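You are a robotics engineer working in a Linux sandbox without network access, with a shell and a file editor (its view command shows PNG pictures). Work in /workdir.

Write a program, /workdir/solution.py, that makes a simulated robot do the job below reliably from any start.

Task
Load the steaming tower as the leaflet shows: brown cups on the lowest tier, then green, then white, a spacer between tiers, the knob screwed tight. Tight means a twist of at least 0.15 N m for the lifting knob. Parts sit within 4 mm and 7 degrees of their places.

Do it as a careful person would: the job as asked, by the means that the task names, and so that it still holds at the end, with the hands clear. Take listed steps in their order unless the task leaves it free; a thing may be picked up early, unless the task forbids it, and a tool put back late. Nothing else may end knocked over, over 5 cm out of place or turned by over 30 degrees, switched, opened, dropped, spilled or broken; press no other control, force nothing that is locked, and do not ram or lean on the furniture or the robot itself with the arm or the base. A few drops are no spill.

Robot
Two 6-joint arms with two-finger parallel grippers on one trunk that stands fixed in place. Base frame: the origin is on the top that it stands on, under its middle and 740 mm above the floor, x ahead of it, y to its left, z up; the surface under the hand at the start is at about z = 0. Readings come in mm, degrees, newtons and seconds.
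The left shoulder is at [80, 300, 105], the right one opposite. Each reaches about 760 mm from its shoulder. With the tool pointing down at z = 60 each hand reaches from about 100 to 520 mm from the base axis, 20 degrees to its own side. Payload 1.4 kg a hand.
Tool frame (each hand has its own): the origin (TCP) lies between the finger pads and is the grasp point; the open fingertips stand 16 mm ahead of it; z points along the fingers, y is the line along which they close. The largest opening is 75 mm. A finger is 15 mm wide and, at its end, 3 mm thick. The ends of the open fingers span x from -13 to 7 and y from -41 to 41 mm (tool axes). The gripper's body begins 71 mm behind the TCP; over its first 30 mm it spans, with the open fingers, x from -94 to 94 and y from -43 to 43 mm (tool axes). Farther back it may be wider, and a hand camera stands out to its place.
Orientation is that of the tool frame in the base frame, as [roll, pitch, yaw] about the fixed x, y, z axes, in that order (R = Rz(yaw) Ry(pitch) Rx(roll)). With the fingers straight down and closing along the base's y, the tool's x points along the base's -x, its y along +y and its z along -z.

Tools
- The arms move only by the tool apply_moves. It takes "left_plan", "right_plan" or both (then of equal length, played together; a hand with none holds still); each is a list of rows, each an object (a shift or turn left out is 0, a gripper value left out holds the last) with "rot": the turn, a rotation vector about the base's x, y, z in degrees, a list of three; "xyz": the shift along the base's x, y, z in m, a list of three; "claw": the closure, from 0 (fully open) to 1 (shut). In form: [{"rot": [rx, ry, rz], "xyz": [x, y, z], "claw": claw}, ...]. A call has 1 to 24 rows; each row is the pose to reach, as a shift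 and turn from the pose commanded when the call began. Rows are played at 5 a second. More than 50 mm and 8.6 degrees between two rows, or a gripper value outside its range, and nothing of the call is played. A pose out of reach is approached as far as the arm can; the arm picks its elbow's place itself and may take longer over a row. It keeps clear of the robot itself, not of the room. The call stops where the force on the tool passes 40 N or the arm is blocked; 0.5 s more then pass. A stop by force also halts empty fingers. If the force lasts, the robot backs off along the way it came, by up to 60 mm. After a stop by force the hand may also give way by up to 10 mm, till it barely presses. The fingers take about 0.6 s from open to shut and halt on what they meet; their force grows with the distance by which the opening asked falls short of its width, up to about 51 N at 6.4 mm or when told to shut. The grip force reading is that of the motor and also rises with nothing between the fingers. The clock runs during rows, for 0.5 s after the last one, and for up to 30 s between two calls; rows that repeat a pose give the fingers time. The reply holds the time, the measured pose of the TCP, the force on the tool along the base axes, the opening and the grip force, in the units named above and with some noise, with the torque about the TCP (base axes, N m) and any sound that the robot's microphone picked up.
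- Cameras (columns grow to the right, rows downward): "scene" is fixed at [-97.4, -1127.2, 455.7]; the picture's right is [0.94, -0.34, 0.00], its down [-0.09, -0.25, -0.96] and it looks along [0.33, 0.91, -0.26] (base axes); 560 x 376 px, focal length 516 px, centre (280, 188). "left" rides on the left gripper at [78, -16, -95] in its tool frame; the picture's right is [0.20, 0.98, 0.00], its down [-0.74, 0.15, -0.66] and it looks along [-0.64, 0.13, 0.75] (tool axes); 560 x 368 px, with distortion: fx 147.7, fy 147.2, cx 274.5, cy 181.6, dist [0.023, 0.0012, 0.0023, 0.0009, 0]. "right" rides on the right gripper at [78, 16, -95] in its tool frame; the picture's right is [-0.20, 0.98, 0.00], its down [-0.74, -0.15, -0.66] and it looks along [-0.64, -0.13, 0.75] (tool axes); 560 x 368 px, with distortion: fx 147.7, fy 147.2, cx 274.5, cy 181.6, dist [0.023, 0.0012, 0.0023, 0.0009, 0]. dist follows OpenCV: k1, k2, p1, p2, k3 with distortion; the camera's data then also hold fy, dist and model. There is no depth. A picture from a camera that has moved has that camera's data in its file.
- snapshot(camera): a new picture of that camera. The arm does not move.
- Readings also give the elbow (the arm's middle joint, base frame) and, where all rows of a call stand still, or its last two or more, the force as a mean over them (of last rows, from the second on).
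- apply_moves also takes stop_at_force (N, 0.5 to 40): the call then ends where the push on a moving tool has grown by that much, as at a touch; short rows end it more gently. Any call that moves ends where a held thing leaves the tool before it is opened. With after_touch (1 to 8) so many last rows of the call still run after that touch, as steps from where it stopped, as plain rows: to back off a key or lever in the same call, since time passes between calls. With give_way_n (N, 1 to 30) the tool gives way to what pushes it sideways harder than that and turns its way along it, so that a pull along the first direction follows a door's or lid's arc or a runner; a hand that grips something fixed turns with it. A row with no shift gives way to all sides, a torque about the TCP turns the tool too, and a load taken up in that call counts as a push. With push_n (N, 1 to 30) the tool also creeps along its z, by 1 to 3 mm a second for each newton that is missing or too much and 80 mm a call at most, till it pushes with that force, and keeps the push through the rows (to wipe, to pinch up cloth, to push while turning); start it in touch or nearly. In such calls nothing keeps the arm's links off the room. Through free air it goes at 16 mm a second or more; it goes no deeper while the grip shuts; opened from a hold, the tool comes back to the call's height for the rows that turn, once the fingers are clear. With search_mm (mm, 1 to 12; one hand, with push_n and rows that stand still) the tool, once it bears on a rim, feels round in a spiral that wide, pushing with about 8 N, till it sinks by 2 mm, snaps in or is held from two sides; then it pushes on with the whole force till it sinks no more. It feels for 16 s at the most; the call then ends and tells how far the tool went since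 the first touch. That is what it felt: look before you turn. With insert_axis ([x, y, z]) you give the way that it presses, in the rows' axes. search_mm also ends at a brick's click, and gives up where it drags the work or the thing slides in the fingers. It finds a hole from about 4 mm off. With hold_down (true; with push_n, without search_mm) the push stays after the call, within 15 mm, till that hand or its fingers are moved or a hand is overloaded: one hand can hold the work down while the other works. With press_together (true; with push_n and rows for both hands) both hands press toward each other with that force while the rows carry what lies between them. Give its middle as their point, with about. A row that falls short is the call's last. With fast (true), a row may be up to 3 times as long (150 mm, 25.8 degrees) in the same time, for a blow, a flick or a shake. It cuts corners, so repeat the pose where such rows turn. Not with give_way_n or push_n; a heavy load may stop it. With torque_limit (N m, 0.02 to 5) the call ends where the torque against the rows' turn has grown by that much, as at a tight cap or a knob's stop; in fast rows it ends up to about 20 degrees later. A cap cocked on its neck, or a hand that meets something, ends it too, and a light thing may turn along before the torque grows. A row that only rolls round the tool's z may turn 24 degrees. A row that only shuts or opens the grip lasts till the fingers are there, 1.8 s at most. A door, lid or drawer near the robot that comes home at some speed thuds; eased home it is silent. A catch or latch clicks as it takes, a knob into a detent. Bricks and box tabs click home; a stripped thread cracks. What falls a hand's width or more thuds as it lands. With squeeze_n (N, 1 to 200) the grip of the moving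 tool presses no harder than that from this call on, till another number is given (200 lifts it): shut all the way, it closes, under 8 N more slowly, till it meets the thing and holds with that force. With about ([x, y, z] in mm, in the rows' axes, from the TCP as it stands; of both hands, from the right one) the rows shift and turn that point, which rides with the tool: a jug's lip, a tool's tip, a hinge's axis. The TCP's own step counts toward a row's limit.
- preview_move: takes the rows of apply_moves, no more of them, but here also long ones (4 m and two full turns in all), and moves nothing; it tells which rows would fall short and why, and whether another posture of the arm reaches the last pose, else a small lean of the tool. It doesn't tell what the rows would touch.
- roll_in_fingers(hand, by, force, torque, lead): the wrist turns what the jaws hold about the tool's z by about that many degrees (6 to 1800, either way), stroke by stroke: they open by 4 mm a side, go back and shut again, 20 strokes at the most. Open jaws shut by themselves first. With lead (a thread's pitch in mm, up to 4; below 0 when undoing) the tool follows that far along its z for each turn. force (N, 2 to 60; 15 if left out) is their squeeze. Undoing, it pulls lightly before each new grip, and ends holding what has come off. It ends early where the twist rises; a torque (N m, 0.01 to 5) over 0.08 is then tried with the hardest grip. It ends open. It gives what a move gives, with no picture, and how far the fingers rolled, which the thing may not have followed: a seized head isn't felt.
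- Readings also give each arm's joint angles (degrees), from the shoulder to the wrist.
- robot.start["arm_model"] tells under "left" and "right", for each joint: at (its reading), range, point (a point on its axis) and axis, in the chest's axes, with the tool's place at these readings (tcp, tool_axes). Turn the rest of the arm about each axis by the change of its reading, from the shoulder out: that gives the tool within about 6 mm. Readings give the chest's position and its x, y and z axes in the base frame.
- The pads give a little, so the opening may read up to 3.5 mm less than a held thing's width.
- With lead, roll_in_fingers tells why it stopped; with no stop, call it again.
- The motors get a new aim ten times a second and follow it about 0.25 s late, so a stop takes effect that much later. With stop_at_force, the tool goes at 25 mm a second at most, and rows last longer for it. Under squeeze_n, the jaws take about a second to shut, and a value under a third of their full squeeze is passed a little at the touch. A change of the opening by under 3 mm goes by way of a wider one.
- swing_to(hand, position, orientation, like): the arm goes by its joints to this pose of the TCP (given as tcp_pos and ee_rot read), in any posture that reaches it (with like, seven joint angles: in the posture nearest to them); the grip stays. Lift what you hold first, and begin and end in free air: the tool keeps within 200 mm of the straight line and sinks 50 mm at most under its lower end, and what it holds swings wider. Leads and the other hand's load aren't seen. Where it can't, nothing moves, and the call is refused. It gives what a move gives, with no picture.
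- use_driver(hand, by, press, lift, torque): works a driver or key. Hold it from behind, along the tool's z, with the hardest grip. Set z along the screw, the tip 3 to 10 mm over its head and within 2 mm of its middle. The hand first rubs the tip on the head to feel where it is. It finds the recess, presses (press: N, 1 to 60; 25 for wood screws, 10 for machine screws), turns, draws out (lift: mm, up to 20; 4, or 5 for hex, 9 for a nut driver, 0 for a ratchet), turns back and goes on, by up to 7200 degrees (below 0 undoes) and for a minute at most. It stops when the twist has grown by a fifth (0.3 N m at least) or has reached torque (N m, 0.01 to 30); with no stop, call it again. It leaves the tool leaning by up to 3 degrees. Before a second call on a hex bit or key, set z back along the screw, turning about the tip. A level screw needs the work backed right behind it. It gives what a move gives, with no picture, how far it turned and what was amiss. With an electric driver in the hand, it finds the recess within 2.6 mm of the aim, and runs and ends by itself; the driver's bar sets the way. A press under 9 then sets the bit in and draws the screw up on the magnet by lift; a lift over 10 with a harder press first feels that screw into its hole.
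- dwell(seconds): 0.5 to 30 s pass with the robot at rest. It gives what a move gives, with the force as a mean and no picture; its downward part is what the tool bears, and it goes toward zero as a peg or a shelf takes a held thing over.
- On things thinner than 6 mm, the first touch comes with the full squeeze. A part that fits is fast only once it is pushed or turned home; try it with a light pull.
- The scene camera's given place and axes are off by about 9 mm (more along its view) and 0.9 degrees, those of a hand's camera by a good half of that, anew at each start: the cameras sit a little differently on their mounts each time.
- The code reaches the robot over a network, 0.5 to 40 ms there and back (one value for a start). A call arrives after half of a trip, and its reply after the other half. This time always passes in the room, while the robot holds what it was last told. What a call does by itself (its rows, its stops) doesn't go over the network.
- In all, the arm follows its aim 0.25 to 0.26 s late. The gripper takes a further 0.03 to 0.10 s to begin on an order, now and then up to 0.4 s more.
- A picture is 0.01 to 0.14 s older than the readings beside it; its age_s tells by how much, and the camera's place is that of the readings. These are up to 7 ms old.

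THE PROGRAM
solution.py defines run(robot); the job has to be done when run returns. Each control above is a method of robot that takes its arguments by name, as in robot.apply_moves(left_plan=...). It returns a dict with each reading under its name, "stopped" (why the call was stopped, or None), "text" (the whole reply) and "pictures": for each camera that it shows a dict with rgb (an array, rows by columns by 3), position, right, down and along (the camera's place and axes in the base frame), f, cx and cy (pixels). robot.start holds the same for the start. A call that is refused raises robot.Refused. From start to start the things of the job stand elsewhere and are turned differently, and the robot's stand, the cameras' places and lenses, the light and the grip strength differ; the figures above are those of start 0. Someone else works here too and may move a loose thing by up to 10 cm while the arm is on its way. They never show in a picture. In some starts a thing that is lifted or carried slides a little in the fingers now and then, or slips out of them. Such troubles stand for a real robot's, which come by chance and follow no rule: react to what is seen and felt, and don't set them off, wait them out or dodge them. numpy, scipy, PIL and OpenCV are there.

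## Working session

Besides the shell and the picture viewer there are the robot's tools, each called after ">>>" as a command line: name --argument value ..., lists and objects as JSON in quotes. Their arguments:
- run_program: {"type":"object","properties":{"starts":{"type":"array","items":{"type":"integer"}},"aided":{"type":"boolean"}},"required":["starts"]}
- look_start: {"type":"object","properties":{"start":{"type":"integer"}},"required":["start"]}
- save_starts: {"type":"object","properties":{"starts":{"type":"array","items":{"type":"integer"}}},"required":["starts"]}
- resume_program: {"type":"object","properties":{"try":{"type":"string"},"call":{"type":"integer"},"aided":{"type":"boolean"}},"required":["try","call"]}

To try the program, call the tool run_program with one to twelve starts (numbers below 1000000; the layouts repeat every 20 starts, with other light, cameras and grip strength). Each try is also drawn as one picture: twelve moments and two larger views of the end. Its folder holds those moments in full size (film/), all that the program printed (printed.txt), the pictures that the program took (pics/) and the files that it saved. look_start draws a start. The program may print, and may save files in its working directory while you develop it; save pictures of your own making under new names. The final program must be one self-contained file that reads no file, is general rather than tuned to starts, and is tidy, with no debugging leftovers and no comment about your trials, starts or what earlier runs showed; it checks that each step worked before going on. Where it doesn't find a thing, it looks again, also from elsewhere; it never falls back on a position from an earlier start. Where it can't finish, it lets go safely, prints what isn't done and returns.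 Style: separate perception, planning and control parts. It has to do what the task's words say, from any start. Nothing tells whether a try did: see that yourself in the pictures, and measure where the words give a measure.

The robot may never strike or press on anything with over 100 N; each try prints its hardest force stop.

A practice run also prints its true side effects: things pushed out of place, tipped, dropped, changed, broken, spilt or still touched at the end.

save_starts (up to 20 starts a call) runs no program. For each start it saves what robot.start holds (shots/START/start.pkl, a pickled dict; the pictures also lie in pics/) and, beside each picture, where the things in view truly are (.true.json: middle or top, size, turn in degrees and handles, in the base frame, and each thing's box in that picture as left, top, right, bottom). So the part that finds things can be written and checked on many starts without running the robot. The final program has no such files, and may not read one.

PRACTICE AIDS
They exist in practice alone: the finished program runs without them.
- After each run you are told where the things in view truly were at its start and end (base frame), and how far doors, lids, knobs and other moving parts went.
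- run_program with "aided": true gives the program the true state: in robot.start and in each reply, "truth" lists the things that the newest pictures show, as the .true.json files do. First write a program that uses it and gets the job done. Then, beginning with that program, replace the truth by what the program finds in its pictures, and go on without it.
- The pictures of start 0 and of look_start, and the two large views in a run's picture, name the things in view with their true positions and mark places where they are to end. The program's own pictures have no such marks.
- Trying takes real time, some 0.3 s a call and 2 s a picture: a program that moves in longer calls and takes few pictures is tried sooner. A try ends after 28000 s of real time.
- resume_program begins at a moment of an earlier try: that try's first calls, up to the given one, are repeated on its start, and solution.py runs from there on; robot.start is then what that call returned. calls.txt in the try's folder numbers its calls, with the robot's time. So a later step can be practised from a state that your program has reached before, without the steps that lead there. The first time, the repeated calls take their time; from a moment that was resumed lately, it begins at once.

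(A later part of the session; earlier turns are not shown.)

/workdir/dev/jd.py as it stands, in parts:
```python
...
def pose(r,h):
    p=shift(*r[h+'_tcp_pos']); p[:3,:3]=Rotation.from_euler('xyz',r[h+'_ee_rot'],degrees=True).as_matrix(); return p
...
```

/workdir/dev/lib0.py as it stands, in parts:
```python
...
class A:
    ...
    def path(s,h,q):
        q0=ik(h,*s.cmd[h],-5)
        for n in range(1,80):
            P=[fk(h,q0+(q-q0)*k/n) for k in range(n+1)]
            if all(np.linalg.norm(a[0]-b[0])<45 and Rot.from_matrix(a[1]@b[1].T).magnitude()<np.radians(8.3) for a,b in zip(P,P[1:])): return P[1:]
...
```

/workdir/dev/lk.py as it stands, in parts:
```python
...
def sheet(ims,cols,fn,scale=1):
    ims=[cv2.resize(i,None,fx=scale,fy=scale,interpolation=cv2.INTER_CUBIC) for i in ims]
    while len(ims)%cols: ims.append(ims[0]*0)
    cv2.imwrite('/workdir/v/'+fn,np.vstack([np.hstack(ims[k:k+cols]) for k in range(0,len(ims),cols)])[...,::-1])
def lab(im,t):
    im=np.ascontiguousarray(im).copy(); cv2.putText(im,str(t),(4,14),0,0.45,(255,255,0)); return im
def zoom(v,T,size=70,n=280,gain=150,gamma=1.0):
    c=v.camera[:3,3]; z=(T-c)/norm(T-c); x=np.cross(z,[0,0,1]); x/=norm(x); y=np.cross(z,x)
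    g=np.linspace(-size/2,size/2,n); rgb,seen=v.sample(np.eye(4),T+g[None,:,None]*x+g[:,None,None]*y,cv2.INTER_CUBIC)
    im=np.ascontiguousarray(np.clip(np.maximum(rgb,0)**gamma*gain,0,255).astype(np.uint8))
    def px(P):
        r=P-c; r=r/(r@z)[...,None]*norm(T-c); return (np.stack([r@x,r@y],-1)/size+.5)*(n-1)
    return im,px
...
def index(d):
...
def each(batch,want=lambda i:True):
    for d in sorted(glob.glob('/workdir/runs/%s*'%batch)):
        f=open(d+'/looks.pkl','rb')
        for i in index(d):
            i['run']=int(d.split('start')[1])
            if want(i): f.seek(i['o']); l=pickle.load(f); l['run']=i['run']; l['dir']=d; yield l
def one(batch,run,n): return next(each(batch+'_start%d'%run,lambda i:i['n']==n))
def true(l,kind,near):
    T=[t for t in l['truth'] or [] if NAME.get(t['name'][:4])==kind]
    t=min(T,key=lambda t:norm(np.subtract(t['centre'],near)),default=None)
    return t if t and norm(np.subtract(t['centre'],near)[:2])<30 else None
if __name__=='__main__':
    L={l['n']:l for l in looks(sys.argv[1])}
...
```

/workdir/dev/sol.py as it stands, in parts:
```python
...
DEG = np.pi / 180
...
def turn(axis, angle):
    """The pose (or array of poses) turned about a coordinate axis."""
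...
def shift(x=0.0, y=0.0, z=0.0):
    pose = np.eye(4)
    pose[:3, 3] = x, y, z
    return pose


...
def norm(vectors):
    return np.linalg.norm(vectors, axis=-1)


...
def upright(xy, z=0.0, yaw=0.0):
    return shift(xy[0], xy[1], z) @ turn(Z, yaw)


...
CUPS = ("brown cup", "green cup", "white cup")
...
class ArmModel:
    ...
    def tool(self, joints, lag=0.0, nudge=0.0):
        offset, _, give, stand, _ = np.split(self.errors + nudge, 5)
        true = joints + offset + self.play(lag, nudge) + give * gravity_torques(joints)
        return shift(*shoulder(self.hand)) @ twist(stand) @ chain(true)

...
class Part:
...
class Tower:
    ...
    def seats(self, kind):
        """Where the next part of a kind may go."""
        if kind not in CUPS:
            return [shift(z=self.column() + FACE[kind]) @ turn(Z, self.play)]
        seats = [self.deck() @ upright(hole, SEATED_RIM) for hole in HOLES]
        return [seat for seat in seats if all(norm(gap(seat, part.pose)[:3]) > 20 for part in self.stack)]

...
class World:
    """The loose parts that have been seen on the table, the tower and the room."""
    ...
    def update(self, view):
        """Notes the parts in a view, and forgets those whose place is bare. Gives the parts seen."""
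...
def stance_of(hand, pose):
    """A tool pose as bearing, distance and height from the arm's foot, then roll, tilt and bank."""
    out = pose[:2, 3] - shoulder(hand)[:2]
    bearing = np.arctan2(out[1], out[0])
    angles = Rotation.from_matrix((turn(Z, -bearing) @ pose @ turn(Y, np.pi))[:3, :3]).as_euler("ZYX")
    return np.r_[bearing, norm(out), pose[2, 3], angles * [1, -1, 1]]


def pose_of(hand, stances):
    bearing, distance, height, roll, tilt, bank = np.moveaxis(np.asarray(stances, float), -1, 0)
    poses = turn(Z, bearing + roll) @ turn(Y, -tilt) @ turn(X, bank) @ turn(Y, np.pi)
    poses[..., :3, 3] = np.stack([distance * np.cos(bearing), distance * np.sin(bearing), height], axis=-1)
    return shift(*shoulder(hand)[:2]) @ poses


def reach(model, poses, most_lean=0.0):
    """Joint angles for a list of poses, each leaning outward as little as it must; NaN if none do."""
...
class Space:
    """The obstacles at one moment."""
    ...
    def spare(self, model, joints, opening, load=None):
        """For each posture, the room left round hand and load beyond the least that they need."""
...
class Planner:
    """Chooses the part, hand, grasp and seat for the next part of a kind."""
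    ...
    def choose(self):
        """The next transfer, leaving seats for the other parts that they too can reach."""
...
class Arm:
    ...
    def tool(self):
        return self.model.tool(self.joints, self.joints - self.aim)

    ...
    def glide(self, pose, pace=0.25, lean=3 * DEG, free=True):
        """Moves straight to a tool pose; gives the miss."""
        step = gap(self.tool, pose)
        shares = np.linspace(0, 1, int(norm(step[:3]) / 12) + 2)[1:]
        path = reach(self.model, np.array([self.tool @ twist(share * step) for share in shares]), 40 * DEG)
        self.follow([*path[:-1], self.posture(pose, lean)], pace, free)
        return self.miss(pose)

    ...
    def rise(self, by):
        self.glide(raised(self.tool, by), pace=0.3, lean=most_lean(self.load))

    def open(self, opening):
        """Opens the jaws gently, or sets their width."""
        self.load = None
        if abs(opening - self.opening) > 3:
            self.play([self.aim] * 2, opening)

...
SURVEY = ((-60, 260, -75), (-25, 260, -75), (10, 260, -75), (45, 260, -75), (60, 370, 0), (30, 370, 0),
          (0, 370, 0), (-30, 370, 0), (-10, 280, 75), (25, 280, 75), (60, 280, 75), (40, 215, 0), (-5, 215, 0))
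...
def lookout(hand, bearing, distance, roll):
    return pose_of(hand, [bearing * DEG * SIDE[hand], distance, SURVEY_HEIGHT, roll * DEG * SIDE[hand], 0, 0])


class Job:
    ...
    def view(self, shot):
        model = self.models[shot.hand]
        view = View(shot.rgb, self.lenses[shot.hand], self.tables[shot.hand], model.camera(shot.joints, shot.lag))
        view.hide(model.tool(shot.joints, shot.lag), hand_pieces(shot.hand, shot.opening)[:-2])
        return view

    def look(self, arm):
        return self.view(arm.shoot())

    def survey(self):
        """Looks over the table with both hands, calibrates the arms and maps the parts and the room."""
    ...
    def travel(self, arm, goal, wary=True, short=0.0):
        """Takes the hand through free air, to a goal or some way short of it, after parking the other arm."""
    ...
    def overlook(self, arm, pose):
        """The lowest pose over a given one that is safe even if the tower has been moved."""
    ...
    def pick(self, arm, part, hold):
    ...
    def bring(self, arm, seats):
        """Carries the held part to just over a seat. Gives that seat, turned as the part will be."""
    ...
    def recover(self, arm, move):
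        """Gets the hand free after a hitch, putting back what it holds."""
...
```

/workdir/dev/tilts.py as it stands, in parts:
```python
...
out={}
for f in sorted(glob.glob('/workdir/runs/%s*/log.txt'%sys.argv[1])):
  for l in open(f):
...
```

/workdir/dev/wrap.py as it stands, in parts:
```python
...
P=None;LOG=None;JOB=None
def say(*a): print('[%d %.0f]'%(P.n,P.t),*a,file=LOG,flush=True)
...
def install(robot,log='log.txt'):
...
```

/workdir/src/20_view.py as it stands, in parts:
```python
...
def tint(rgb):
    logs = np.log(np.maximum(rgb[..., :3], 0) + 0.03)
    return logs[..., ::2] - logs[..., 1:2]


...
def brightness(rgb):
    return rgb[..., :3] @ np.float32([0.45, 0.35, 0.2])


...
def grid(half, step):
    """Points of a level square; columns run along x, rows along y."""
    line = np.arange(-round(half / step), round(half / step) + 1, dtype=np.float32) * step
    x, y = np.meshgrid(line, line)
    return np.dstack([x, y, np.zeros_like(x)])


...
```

```bash
cd /workdir/dev; cat > ex2.py <<'E'
"""Practice experiment: drops parts and photographs how they lie."""
import traceback,os
from sol import *
import wrap as W
from wrap import say,v6
PRE={CUPS[0]:'bean',CUPS[1]:'pand',CUPS[2]:'shri','tier':'cup ','spacer':'tier','knob':'lift'}
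def run(robot):
    robot=W.install(robot)
    try: go(robot)
    except Exception: W.LOG.write(traceback.format_exc()); W.LOG.flush()
def go(robot):
    seed=int(os.getcwd().split('start')[1]); R=np.random.default_rng(seed)
    job=Job(robot); job.survey(); w=job.world; tower=w.tower; extra=[]
    parts=World.parts; World.parts=lambda s:parts(s)+extra
    kinds=[*R.permutation(CUPS),'knob','spacer',*R.permutation(CUPS),'spacer',*R.permutation(CUPS),'knob']
    for k,kind in enumerate(map(str,kinds)):
        try:
            w.candidates=[p for p in w.candidates if p.votes>1]
            move=Planner(w,job.models,kind).choose()
            if not np.isfinite(move.cost): continue
            arm=job.arms[move.hand]; job.pick(arm,move.part,move.hold)
            if seed%2 and k<3:
                job.bring(arm,tower.seats(kind)); arm.glide(shift(*(R.uniform(0,25)*(arm.tool-tower.pose)[:2,3]/50+R.normal(0,3,2)),R.uniform(5,30))@arm.tool)
            else: arm.rise(R.uniform(20,80))
            for t in (50,40,30,20,0):
                T=arm.tool@turn(Y,-t*DEG); J=reach(arm.model,T[None])
                if Space(w).spare(arm.model,J,arm.opening)[0]>5: arm.glide(T,pace=1); break
            job.look(arm); here=arm.tool[:3,3]
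            before=[t['centre'] for t in W.P.truth if t['name'].startswith(PRE[kind]) and norm(t['centre']-here)>35]+[[*p.pose[:2,3],13] for p in w.parts() if p.kind==kind]
            arm.open(75); robot.dwell(seconds=3); w.update(job.look(arm))
            T=[t for t in W.P.truth if t['name'].startswith(PRE[kind]) and all(norm(np.subtract(t['centre'],b)[:2])>8 for b in before)]
            t=min(T,key=lambda t:norm(t['centre']-here),default=None); say('DROP',kind,here,t and (t['centre'],t['tilt']))
            if not t: continue
            at=np.array(t['centre'],float)
            if t['tilt']<5 and at[2]<16: arm.rise(20); w.update(job.look(arm)); continue
            extra.append(Part(CUPS[0],upright(at,at[2]+28))); extra.append(Part(kind,upright(at,at[2]+10)))
            for roll in (-80,0,80):
                st=stance_of(arm.hand,shift(at[0],at[1],at[2]+75)@turn(Y,np.pi)); st[3]=roll*DEG
                try: job.travel(arm,job.overlook(arm,pose_of(arm.hand,st))); job.look(arm); say('SEEN',kind,at.tolist())
                except Hitch: pass
        except Hitch as h:
            try: job.recover(arm,move)
            except Hitch: arm.open(75)
    for arm in job.arms.values():
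        for st in SURVEY[::2]:
            try: job.travel(arm,lookout(arm.hand,*st)); job.look(arm); say('FAR')
            except Hitch: pass
E
cat > /workdir/solution.py <<'E'
import sys; sys.path.insert(0,'/workdir/dev')
from ex2 import run
E
```

```text
(no output)
```

>>> run_program --starts '[130,131,132,133,134,135]' --aided true

```text
start 130: the program ran to its end; ended at 570 s after 340 calls; force stops 0; side effects: none; picture: runs/015_start130/film.png
truly, at the start (base frame, mm): tower base middle [247.0, -51.0, 66.0], turned -1.0 degrees; bean cake cup middle [334.0, -385.0, 13.0], turned 129.0 degrees; bean cake cup middle [220.0, -183.0, 13.0], turned -90.0 degrees; bean cake cup middle [538.0, -294.0, 13.0], turned 25.0 degrees; bean cake cup middle [446.0, -282.0, 13.0], turned -113.0 degrees; tier spacer middle [378.0, -57.0, 13.0], turned -107.0 degrees; cup tier middle [438.0, 150.0, 9.0], turned -78.0 degrees; pandan cake cup middle [230.0, -397.0, 13.0], turned -21.0 degrees; pandan cake cup middle [499.0, -197.0, 13.0], turned -27.0 degrees; pandan cake cup middle [351.0, -283.0, 13.0], turned 92.0 degrees; pandan cake cup middle [539.0, -412.0, 13.0], turned -157.0 degrees; tier spacer middle [232.0, 121.0, 13.0], turned -104.0 degrees; cup tier middle [234.0, 308.0, 9.0], turned -112.0 degrees; shrimp cake cup middle [429.0, -393.0, 13.0], turned -84.0 degrees; shrimp cake cup middle [300.0, -192.0, 13.0], turned 53.0 degrees; shrimp cake cup middle [179.0, -302.0, 13.0], turned -50.0 degrees
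truly, at the end (base frame, mm): tower base middle [247.0, -51.0, 66.0], turned -1.0 degrees; bean cake cup middle [346.0, -390.0, 21.0], turned 117.0 degrees; bean cake cup middle [222.0, -173.0, 21.0], turned -87.0 degrees; bean cake cup middle [538.0, -294.0, 13.0], turned 25.0 degrees; bean cake cup middle [457.0, -280.0, 21.0], turned -104.0 degrees; tier spacer middle [368.0, -14.0, 10.0], turned 168.0 degrees; cup tier middle [438.0, 150.0, 9.0], turned -78.0 degrees; pandan cake cup middle [275.0, -422.0, 26.0], turned 61.0 degrees; pandan cake cup middle [470.0, -163.0, 13.0], turned -83.0 degrees; pandan cake cup middle [364.0, -283.0, 21.0], turned 91.0 degrees; pandan cake cup middle [539.0, -412.0, 13.0], turned -157.0 degrees; tier spacer middle [330.0, 54.0, 10.0], turned 93.0 degrees; cup tier middle [234.0, 308.0, 9.0], turned -112.0 degrees; shrimp cake cup middle [439.0, -445.0, 13.0], turned -35.0 degrees; shrimp cake cup middle [311.0, -188.0, 21.0], turned 66.0 degrees; shrimp cake cup middle [179.0, -302.0, 13.0], turned -50.0 degrees

start 131: the program ran to its end; ended at 601 s after 362 calls; force stops 0; side effects: none; picture: runs/015_start131/film.png
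truly, at the start (base frame, mm): tower base middle [300.0, 5.0, 66.0], turned -91.0 degrees; bean cake cup middle [334.0, -324.0, 13.0], turned 149.0 degrees; bean cake cup middle [166.0, -79.0, 13.0], turned -57.0 degrees; bean cake cup middle [506.0, -238.0, 13.0], turned 8.0 degrees; bean cake cup middle [417.0, -232.0, 13.0], turned -121.0 degrees; tier spacer middle [135.0, 13.0, 13.0], turned -59.0 degrees; cup tier middle [438.0, 200.0, 9.0], turned -78.0 degrees; pandan cake cup middle [225.0, -353.0, 13.0], turned -10.0 degrees; pandan cake cup middle [499.0, -147.0, 13.0], turned -27.0 degrees; pandan cake cup middle [335.0, -230.0, 13.0], turned 98.0 degrees; pandan cake cup middle [504.0, -333.0, 13.0], turned 73.0 degrees; tier spacer middle [247.0, 173.0, 13.0], turned 6.0 degrees; cup tier middle [234.0, 338.0, 9.0], turned -98.0 degrees; shrimp cake cup middle [417.0, -315.0, 13.0], turned -74.0 degrees; shrimp cake cup middle [302.0, -152.0, 13.0], turned 80.0 degrees; shrimp cake cup middle [169.0, -247.0, 13.0], turned -20.0 degrees
truly, at the end (base frame, mm): tower base middle [300.0, 5.0, 66.0], turned -90.0 degrees; bean cake cup middle [347.0, 110.0, 13.0], turned -135.0 degrees; bean cake cup middle [174.0, -102.0, 13.0], turned -57.0 degrees; bean cake cup middle [506.0, -238.0, 13.0], turned 8.0 degrees; bean cake cup middle [417.0, -232.0, 13.0], turned -121.0 degrees; tier spacer middle [78.0, -44.0, 10.0], turned -176.0 degrees; cup tier middle [438.0, 200.0, 9.0], turned -78.0 degrees; pandan cake cup middle [227.0, -353.0, 13.0], turned -12.0 degrees; pandan cake cup middle [499.0, -147.0, 13.0], turned -27.0 degrees; pandan cake cup middle [338.0, 25.0, 32.0], turned -30.0 degrees; pandan cake cup middle [504.0, -333.0, 13.0],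 turned 73.0 degrees; tier spacer middle [327.0, 229.0, 10.0], turned 72.0 degrees; cup tier middle [234.0, 338.0, 9.0], turned -98.0 degrees; shrimp cake cup middle [426.0, -315.0, 21.0], turned -82.0 degrees; shrimp cake cup middle [312.0, -145.0, 21.0], turned 92.0 degrees; shrimp cake cup middle [169.0, -247.0, 13.0], turned -20.0 degrees

start 132: the program ran to its end; ended at 641 s after 382 calls; force stops 0; side effects: tower pandan3 was dropped, not set down; tower bean3 was dropped, not set down; tower shrimp2 was dropped, not set down; tower shrimp1 was dropped, not set down; picture: runs/015_start132/film.png
truly, at the start (base frame, mm): tower base middle [313.0, 150.0, 66.0], turned -90.0 degrees; bean cake cup middle [335.0, -167.0, 13.0], turned 145.0 degrees; bean cake cup middle [137.0, 94.0, 13.0], turned -90.0 degrees; bean cake cup middle [499.0, -80.0, 13.0], turned 20.0 degrees; bean cake cup middle [417.0, -82.0, 13.0], turned -121.0 degrees; tier spacer middle [218.0, 260.0, 13.0], turned -109.0 degrees; cup tier middle [437.0, 352.0, 9.0], turned -80.0 degrees; pandan cake cup middle [132.0, -166.0, 13.0], turned 3.0 degrees; pandan cake cup middle [499.0, 3.0, 13.0], turned -27.0 degrees; pandan cake cup middle [335.0, -80.0, 13.0], turned 98.0 degrees; pandan cake cup middle [503.0, -170.0, 13.0], turned -21.0 degrees; tier spacer middle [304.0, 311.0, 13.0], turned -65.0 degrees; cup tier middle [287.0, 513.0, 9.0], turned -98.0 degrees; shrimp cake cup middle [422.0, -184.0, 13.0], turned -88.0 degrees; shrimp cake cup middle [315.0, 7.0, 13.0], turned 44.0 degrees; shrimp cake cup middle [186.0, 15.0, 13.0], turned -12.0 degrees
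truly, at the end (base frame, mm): tower base middle [313.0, 150.0, 66.0], turned -90.0 degrees; bean cake cup middle [335.0, -167.0, 13.0], turned 145.0 degrees; bean cake cup middle [139.0, 82.0, 21.0], turned -101.0 degrees; bean cake cup middle [499.0, -80.0, 13.0], turned 20.0 degrees; bean cake cup middle [504.0, -21.0, 25.0], turned 49.0 degrees; tier spacer middle [130.0, 235.0, 10.0], turned -164.0 degrees; cup tier middle [437.0, 352.0, 9.0], turned -80.0 degrees; pandan cake cup middle [139.0, -243.0, 13.0], turned 11.0 degrees; pandan cake cup middle [517.0, 31.0, 13.0], turned -5.0 degrees; pandan cake cup middle [333.0, -92.0, 13.0], turned 95.0 degrees; pandan cake cup middle [606.0, -132.0, 13.0], turned -116.0 degrees; cup tier middle [287.0, 513.0, 9.0], turned -98.0 degrees; shrimp cake cup middle [422.0, -184.0, 13.0], turned -88.0 degrees; shrimp cake cup middle [340.0, -8.0, 21.0], turned 32.0 degrees; shrimp cake cup middle [197.0, -18.0, 13.0], turned -12.0 degrees; shrimp cake cup middle [404.0, 6.0, 13.0], turned -171.0 degrees

start 133: the program ran to its end; ended at 584 s after 348 calls; force stops 0; side effects: none; picture: runs/015_start133/film.png
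truly, at the start (base frame, mm): tower base middle [238.0, 43.0, 66.0], turned 3.0 degrees; bean cake cup middle [335.0, -267.0, 13.0], turned 145.0 degrees; bean cake cup middle [253.0, -86.0, 13.0], turned -88.0 degrees; bean cake cup middle [507.0, -181.0, 13.0], turned 5.0 degrees; bean cake cup middle [417.0, -182.0, 13.0], turned -121.0 degrees; tier spacer middle [314.0, 172.0, 13.0], turned -111.0 degrees; cup tier middle [439.0, 235.0, 9.0], turned -81.0 degrees; pandan cake cup middle [180.0, -275.0, 13.0], turned 41.0 degrees; pandan cake cup middle [469.0, -22.0, 13.0], turned 2.0 degrees; pandan cake cup middle [335.0, -180.0, 13.0], turned 98.0 degrees; pandan cake cup middle [543.0, -274.0, 13.0], turned 79.0 degrees; tier spacer middle [261.0, 180.0, 13.0], turned -34.0 degrees; cup tier middle [410.0, 453.0, 9.0], turned -74.0 degrees; shrimp cake cup middle [464.0, -267.0, 13.0], turned -84.0 degrees; shrimp cake cup middle [335.0, -97.0, 13.0], turned 51.0 degrees; shrimp cake cup middle [144.0, -144.0, 13.0], turned -73.0 degrees
truly, at the end (base frame, mm): tower base middle [238.0, 43.0, 66.0], turned 3.0 degrees; bean cake cup middle [320.0, 145.0, 13.0], turned 30.0 degrees; bean cake cup middle [261.0, -77.0, 21.0], turned -75.0 degrees; bean cake cup middle [512.0, -182.0, 13.0], turned 4.0 degrees; bean cake cup middle [495.0, -111.0, 13.0], turned 34.0 degrees; tier spacer middle [329.0, 182.0, 13.0], turned -103.0 degrees; cup tier middle [439.0, 235.0, 9.0], turned -81.0 degrees; pandan cake cup middle [347.0, 27.0, 13.0], turned -13.0 degrees; pandan cake cup middle [469.0, -22.0, 13.0], turned 2.0 degrees; pandan cake cup middle [378.0, -165.0, 21.0], turned 103.0 degrees; pandan cake cup middle [543.0, -274.0, 13.0], turned 79.0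 degrees; tier spacer middle [174.0, 128.0, 10.0], turned 167.0 degrees; cup tier middle [410.0, 453.0, 9.0], turned -74.0 degrees; shrimp cake cup middle [464.0, -267.0, 13.0], turned -84.0 degrees; shrimp cake cup middle [396.0, -51.0, 13.0], turned 51.0 degrees; shrimp cake cup middle [235.0, 93.0, 20.0], turned 8.0 degrees

start 134: the program ran to its end; ended at 547 s after 329 calls; force stops 0; side effects: none; picture: runs/015_start134/film.png
truly, at the start (base frame, mm): tower base middle [321.0, 43.0, 66.0], turned -89.0 degrees; bean cake cup middle [333.0, -302.0, 13.0], turned 151.0 degrees; bean cake cup middle [161.0, 22.0, 13.0], turned -104.0 degrees; bean cake cup middle [499.0, -180.0, 13.0], turned 20.0 degrees; bean cake cup middle [417.0, -182.0, 13.0], turned -121.0 degrees; tier spacer middle [235.0, 182.0, 13.0], turned -94.0 degrees; cup tier middle [438.0, 250.0, 9.0], turned -78.0 degrees; pandan cake cup middle [217.0, -280.0, 13.0], turned 36.0 degrees; pandan cake cup middle [499.0, -97.0, 13.0], turned -27.0 degrees; pandan cake cup middle [245.0, -92.0, 13.0], turned 73.0 degrees; pandan cake cup middle [628.0, -204.0, 13.0], turned 84.0 degrees; tier spacer middle [148.0, 112.0, 13.0], turned -60.0 degrees; cup tier middle [221.0, 391.0, 9.0], turned -78.0 degrees; shrimp cake cup middle [472.0, -273.0, 13.0], turned -69.0 degrees; shrimp cake cup middle [335.0, -97.0, 13.0], turned 51.0 degrees; shrimp cake cup middle [145.0, -135.0, 13.0], turned -57.0 degrees
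truly, at the end (base frame, mm): tower base middle [321.0, 43.0, 66.0], turned -89.0 degrees; bean cake cup middle [378.0, -309.0, 13.0], turned 146.0 degrees; bean cake cup middle [165.0, -16.0, 13.0], turned -128.0 degrees; bean cake cup middle [500.0, -180.0, 13.0], turned 19.0 degrees; bean cake cup middle [450.0, -166.0, 13.0], turned -124.0 degrees; tier spacer middle [415.0, 104.0, 13.0], turned -89.0 degrees; cup tier middle [438.0, 250.0, 9.0], turned -78.0 degrees; pandan cake cup middle [300.0, -288.0, 13.0], turned 129.0 degrees; pandan cake cup middle [499.0, -97.0, 13.0], turned -27.0 degrees; pandan cake cup middle [266.0, -145.0, 13.0], turned 72.0 degrees; pandan cake cup middle [628.0, -204.0, 13.0], turned 84.0 degrees; tier spacer middle [203.0, -41.0, 10.0], turned -139.0 degrees; cup tier middle [221.0, 391.0, 9.0], turned -78.0 degrees; shrimp cake cup middle [482.0, -271.0, 21.0], turned -76.0 degrees; shrimp cake cup middle [363.0, -74.0, 13.0], turned 51.0 degrees; shrimp cake cup middle [161.0, -140.0, 13.0], turned -59.0 degrees

start 135: the program ran to its end; ended at 609 s after 382 calls; force stops 0; side effects: none; picture: runs/015_start135/film.png
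truly, at the start (base frame, mm): tower base middle [313.0, -150.0, 66.0], turned -90.0 degrees; bean cake cup middle [333.0, -481.0, 13.0], turned 140.0 degrees; bean cake cup middle [138.0, -168.0, 13.0], turned -52.0 degrees; bean cake cup middle [534.0, -393.0, 13.0], turned 5.0 degrees; bean cake cup middle [417.0, -382.0, 13.0], turned -121.0 degrees; tier spacer middle [307.0, -38.0, 13.0], turned 3.0 degrees; cup tier middle [438.0, 50.0, 9.0], turned -78.0 degrees; pandan cake cup middle [146.0, -388.0, 13.0], turned -21.0 degrees; pandan cake cup middle [454.0, -210.0, 13.0], turned 2.0 degrees; pandan cake cup middle [335.0, -380.0, 13.0], turned 98.0 degrees; pandan cake cup middle [516.0, -499.0, 13.0], turned -19.0 degrees; tier spacer middle [252.0, -30.0, 13.0], turned -123.0 degrees; cup tier middle [341.0, 219.0, 9.0], turned -127.0 degrees; shrimp cake cup middle [435.0, -478.0, 13.0], turned -82.0 degrees; shrimp cake cup middle [281.0, -292.0, 13.0], turned 40.0 degrees; shrimp cake cup middle [234.0, -397.0, 13.0], turned -30.0 degrees
truly, at the end (base frame, mm): tower base middle [313.0, -150.0, 66.0], turned -90.0 degrees; bean cake cup middle [342.0, -488.0, 21.0], turned 139.0 degrees; bean cake cup middle [147.0, -157.0, 21.0], turned -52.0 degrees; bean cake cup middle [534.0, -393.0, 13.0], turned 5.0 degrees; bean cake cup middle [384.0, -224.0, 21.0], turned -148.0 degrees; tier spacer middle [251.0, -78.0, 10.0], turned 177.0 degrees; cup tier middle [438.0, 50.0, 9.0], turned -78.0 degrees; pandan cake cup middle [154.0, -400.0, 21.0], turned -9.0 degrees; pandan cake cup middle [467.0, -200.0, 13.0], turned 6.0 degrees; pandan cake cup middle [361.0, -147.0, 26.0], turned -143.0 degrees; pandan cake cup middle [516.0, -499.0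, 13.0], turned -19.0 degrees; cup tier middle [341.0, 219.0, 9.0], turned -127.0 degrees; shrimp cake cup middle [435.0, -478.0, 13.0], turned -82.0 degrees; shrimp cake cup middle [369.0, -274.0, 13.0], turned -22.0 degrees; shrimp cake cup middle [280.0, -422.0, 26.0], turned -116.0 degrees; shrimp cake cup middle [492.0, -288.0, 13.0], turned -169.0 degrees
```

```bash
cd /workdir/dev; grep -h -A3 Traceback ../runs/015*/log.txt | head; cat > fl.py <<'E'
"""Index of the fallen-part pictures."""
from lk import *
import re,ast
def cases(batch='015'):
    out=[]
    for d in sorted(glob.glob('/workdir/runs/%s*'%batch)):
        for line in open(d+'/log.txt'):
            n=int(line[1:].split()[0]) if line[0]=='[' else 0
            if 'DROP' in line and '(' in line:
                at,tilt=ast.literal_eval(line[line.index('('):]); out.append(dict(run=int(d.split('start')[1]),kind=line.split('DROP ')[1].split(' [')[0],at=np.array(at),tilt=tilt,first=n,looks=[]))
            if 'SEEN' in line: out[-1]['looks'].append(n)
    return [c for c in out if c['looks']]
if __name__=='__main__':
    C=cases(); ims=[]
    for k,c in enumerate(sorted(C,key=lambda c:(c['kind'],c['tilt']))):
        l=one('015',c['run'],c['looks'][len(c['looks'])//2]); t=true(l,c['kind'],c['at']); at=np.array(t['centre']) if t else c['at']
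        im,_=zoom(l['job'].view(l['shot']),at,90,150); ims.append(lab(im,'%d %s m%d'%(k,t and t['tilt'],norm(at-c['at']))))
    sheet(ims,10,'lk.png'); print(len(C))
E
python fl.py; grep -h DROP ../runs/015*/log.txt | grep -E "knob|None" | cut -c1-100
```

```text
39
[74 126] DROP white cup [ 388.2 -131.9  135.7] None
[79 129] DROP white cup [357.4   8.  104.5] None
[150 246] DROP knob [480.8  68.9  88.6] None
[172 269] DROP knob [450.7 140.  119.4] None
[159 269] DROP knob [488.9  86.2 127.3] None
[300 486] DROP knob [440.1 120.2 109.9] None
[159 244] DROP knob [483.8 -86.9 143.2] None
[332 511] DROP white cup [ 452.7 -292.5  132.7] None
[351 539] DROP knob [484.9 -85.2 134.8] None
```

View /workdir/v/lk.png

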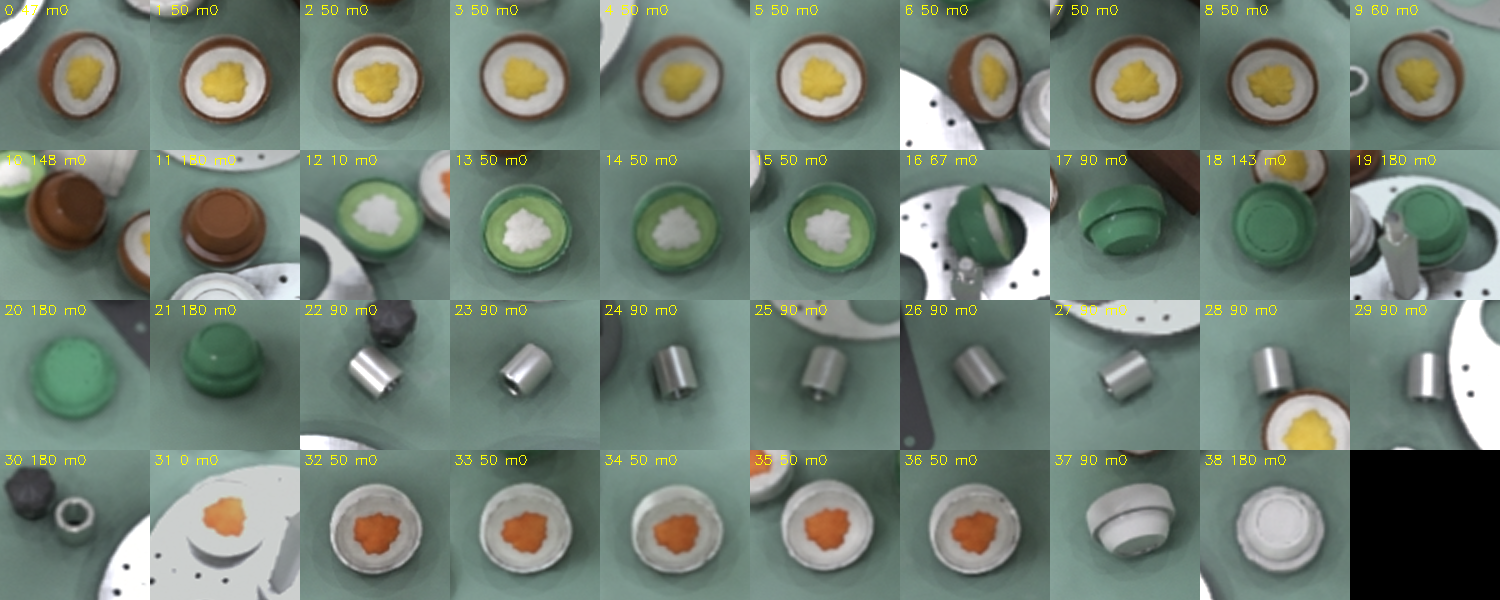

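```bash
cd /workdir/dev; cat > q.py <<'E'
from fl import *
C=sorted(cases(),key=lambda c:(c['kind'],c['tilt']))
for k in (10,11,17,18,19,20,21,22,25,26,37,38):
    c=C[k]; A=[];B=[]
    for n in c['looks']:
        l=one('015',c['run'],n); v=l['job'].view(l['shot']); im,_=zoom(v,c['at'],90,90,gain=100); rgb=im.astype(np.float32)/100; r=norm(grid(45,1))[:90,:90]; F=np.dstack([tint(rgb),brightness(rgb)])
        A.append(F[r<RADIUS[c['kind']]*0.7]); B.append(F[(r>RADIUS[c['kind']]+5)&(r<RADIUS[c['kind']]+10)])
    print(k,c['kind'][:5],*np.percentile(np.vstack(A),[10,50,90],0).T,'| bg',*np.percentile(np.vstack(B),[5,50],0).T)
E
python q.py
```

```text
10 brown [-0.18  0.41  0.47] [-0.53 -0.39 -0.08] [0.3  0.42 0.65] | bg [-0.2  -0.16] [-0.45 -0.08] [0.32 0.67]
11 brown [0.41 0.44 0.49] [-0.55 -0.42 -0.35] [0.37 0.47 0.65] | bg [-0.21 -0.19] [-0.08 -0.06] [0.54 0.82]
17 green [-0.49 -0.45 -0.36] [-0.28 -0.24 -0.19] [0.39 0.56 0.76] | bg [-0.21 -0.19] [-0.18 -0.07] [0.2  0.72]
18 green [-0.5  -0.47 -0.43] [-0.28 -0.25 -0.23] [0.45 0.6  0.78] | bg [-0.21 -0.19] [-0.36 -0.07] [0.41 0.77]
19 green [-0.49 -0.46 -0.39] [-0.25 -0.23 -0.19] [0.48 0.65 0.82] | bg [-0.19 -0.05] [-0.05  0.01] [0.37 0.93]
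20 green [-0.5  -0.48 -0.46] [-0.28 -0.24 -0.23] [0.38 0.71 0.81] | bg [-0.22 -0.2 ] [-0.1  -0.07] [0.43 0.76]
21 green [-0.51 -0.47 -0.25] [-0.29 -0.25 -0.11] [0.32 0.49 0.68] | bg [-0.44 -0.2 ] [-0.23 -0.08] [0.45 0.65]
22 space [-0.01  0.    0.01] [0.   0.02 0.03] [1.04 1.36 1.94] | bg [-0.2  -0.17] [-0.08 -0.05] [0.39 0.65]
25 space [-0.08 -0.04 -0.02] [-0.05  0.    0.02] [0.75 0.96 1.43] | bg [-0.22 -0.2 ] [-0.11 -0.08] [0.45 0.59]
26 space [-0.03  0.    0.01] [-0.03  0.    0.02] [0.65 0.78 1.02] | bg [-0.21 -0.18] [-0.09 -0.06] [0.42 0.52]
37 white [-0.09  0.    0.01] [-0.04  0.    0.02] [0.69 1.03 1.62] | bg [-0.22 -0.2 ] [-0.11 -0.07] [0.48 0.8 ]
38 white [-0.01  0.    0.01] [0.   0.01 0.02] [1.18 1.36 1.58] | bg [-0.21 -0.18] [-0.08 -0.06] [0.53 0.73]
```

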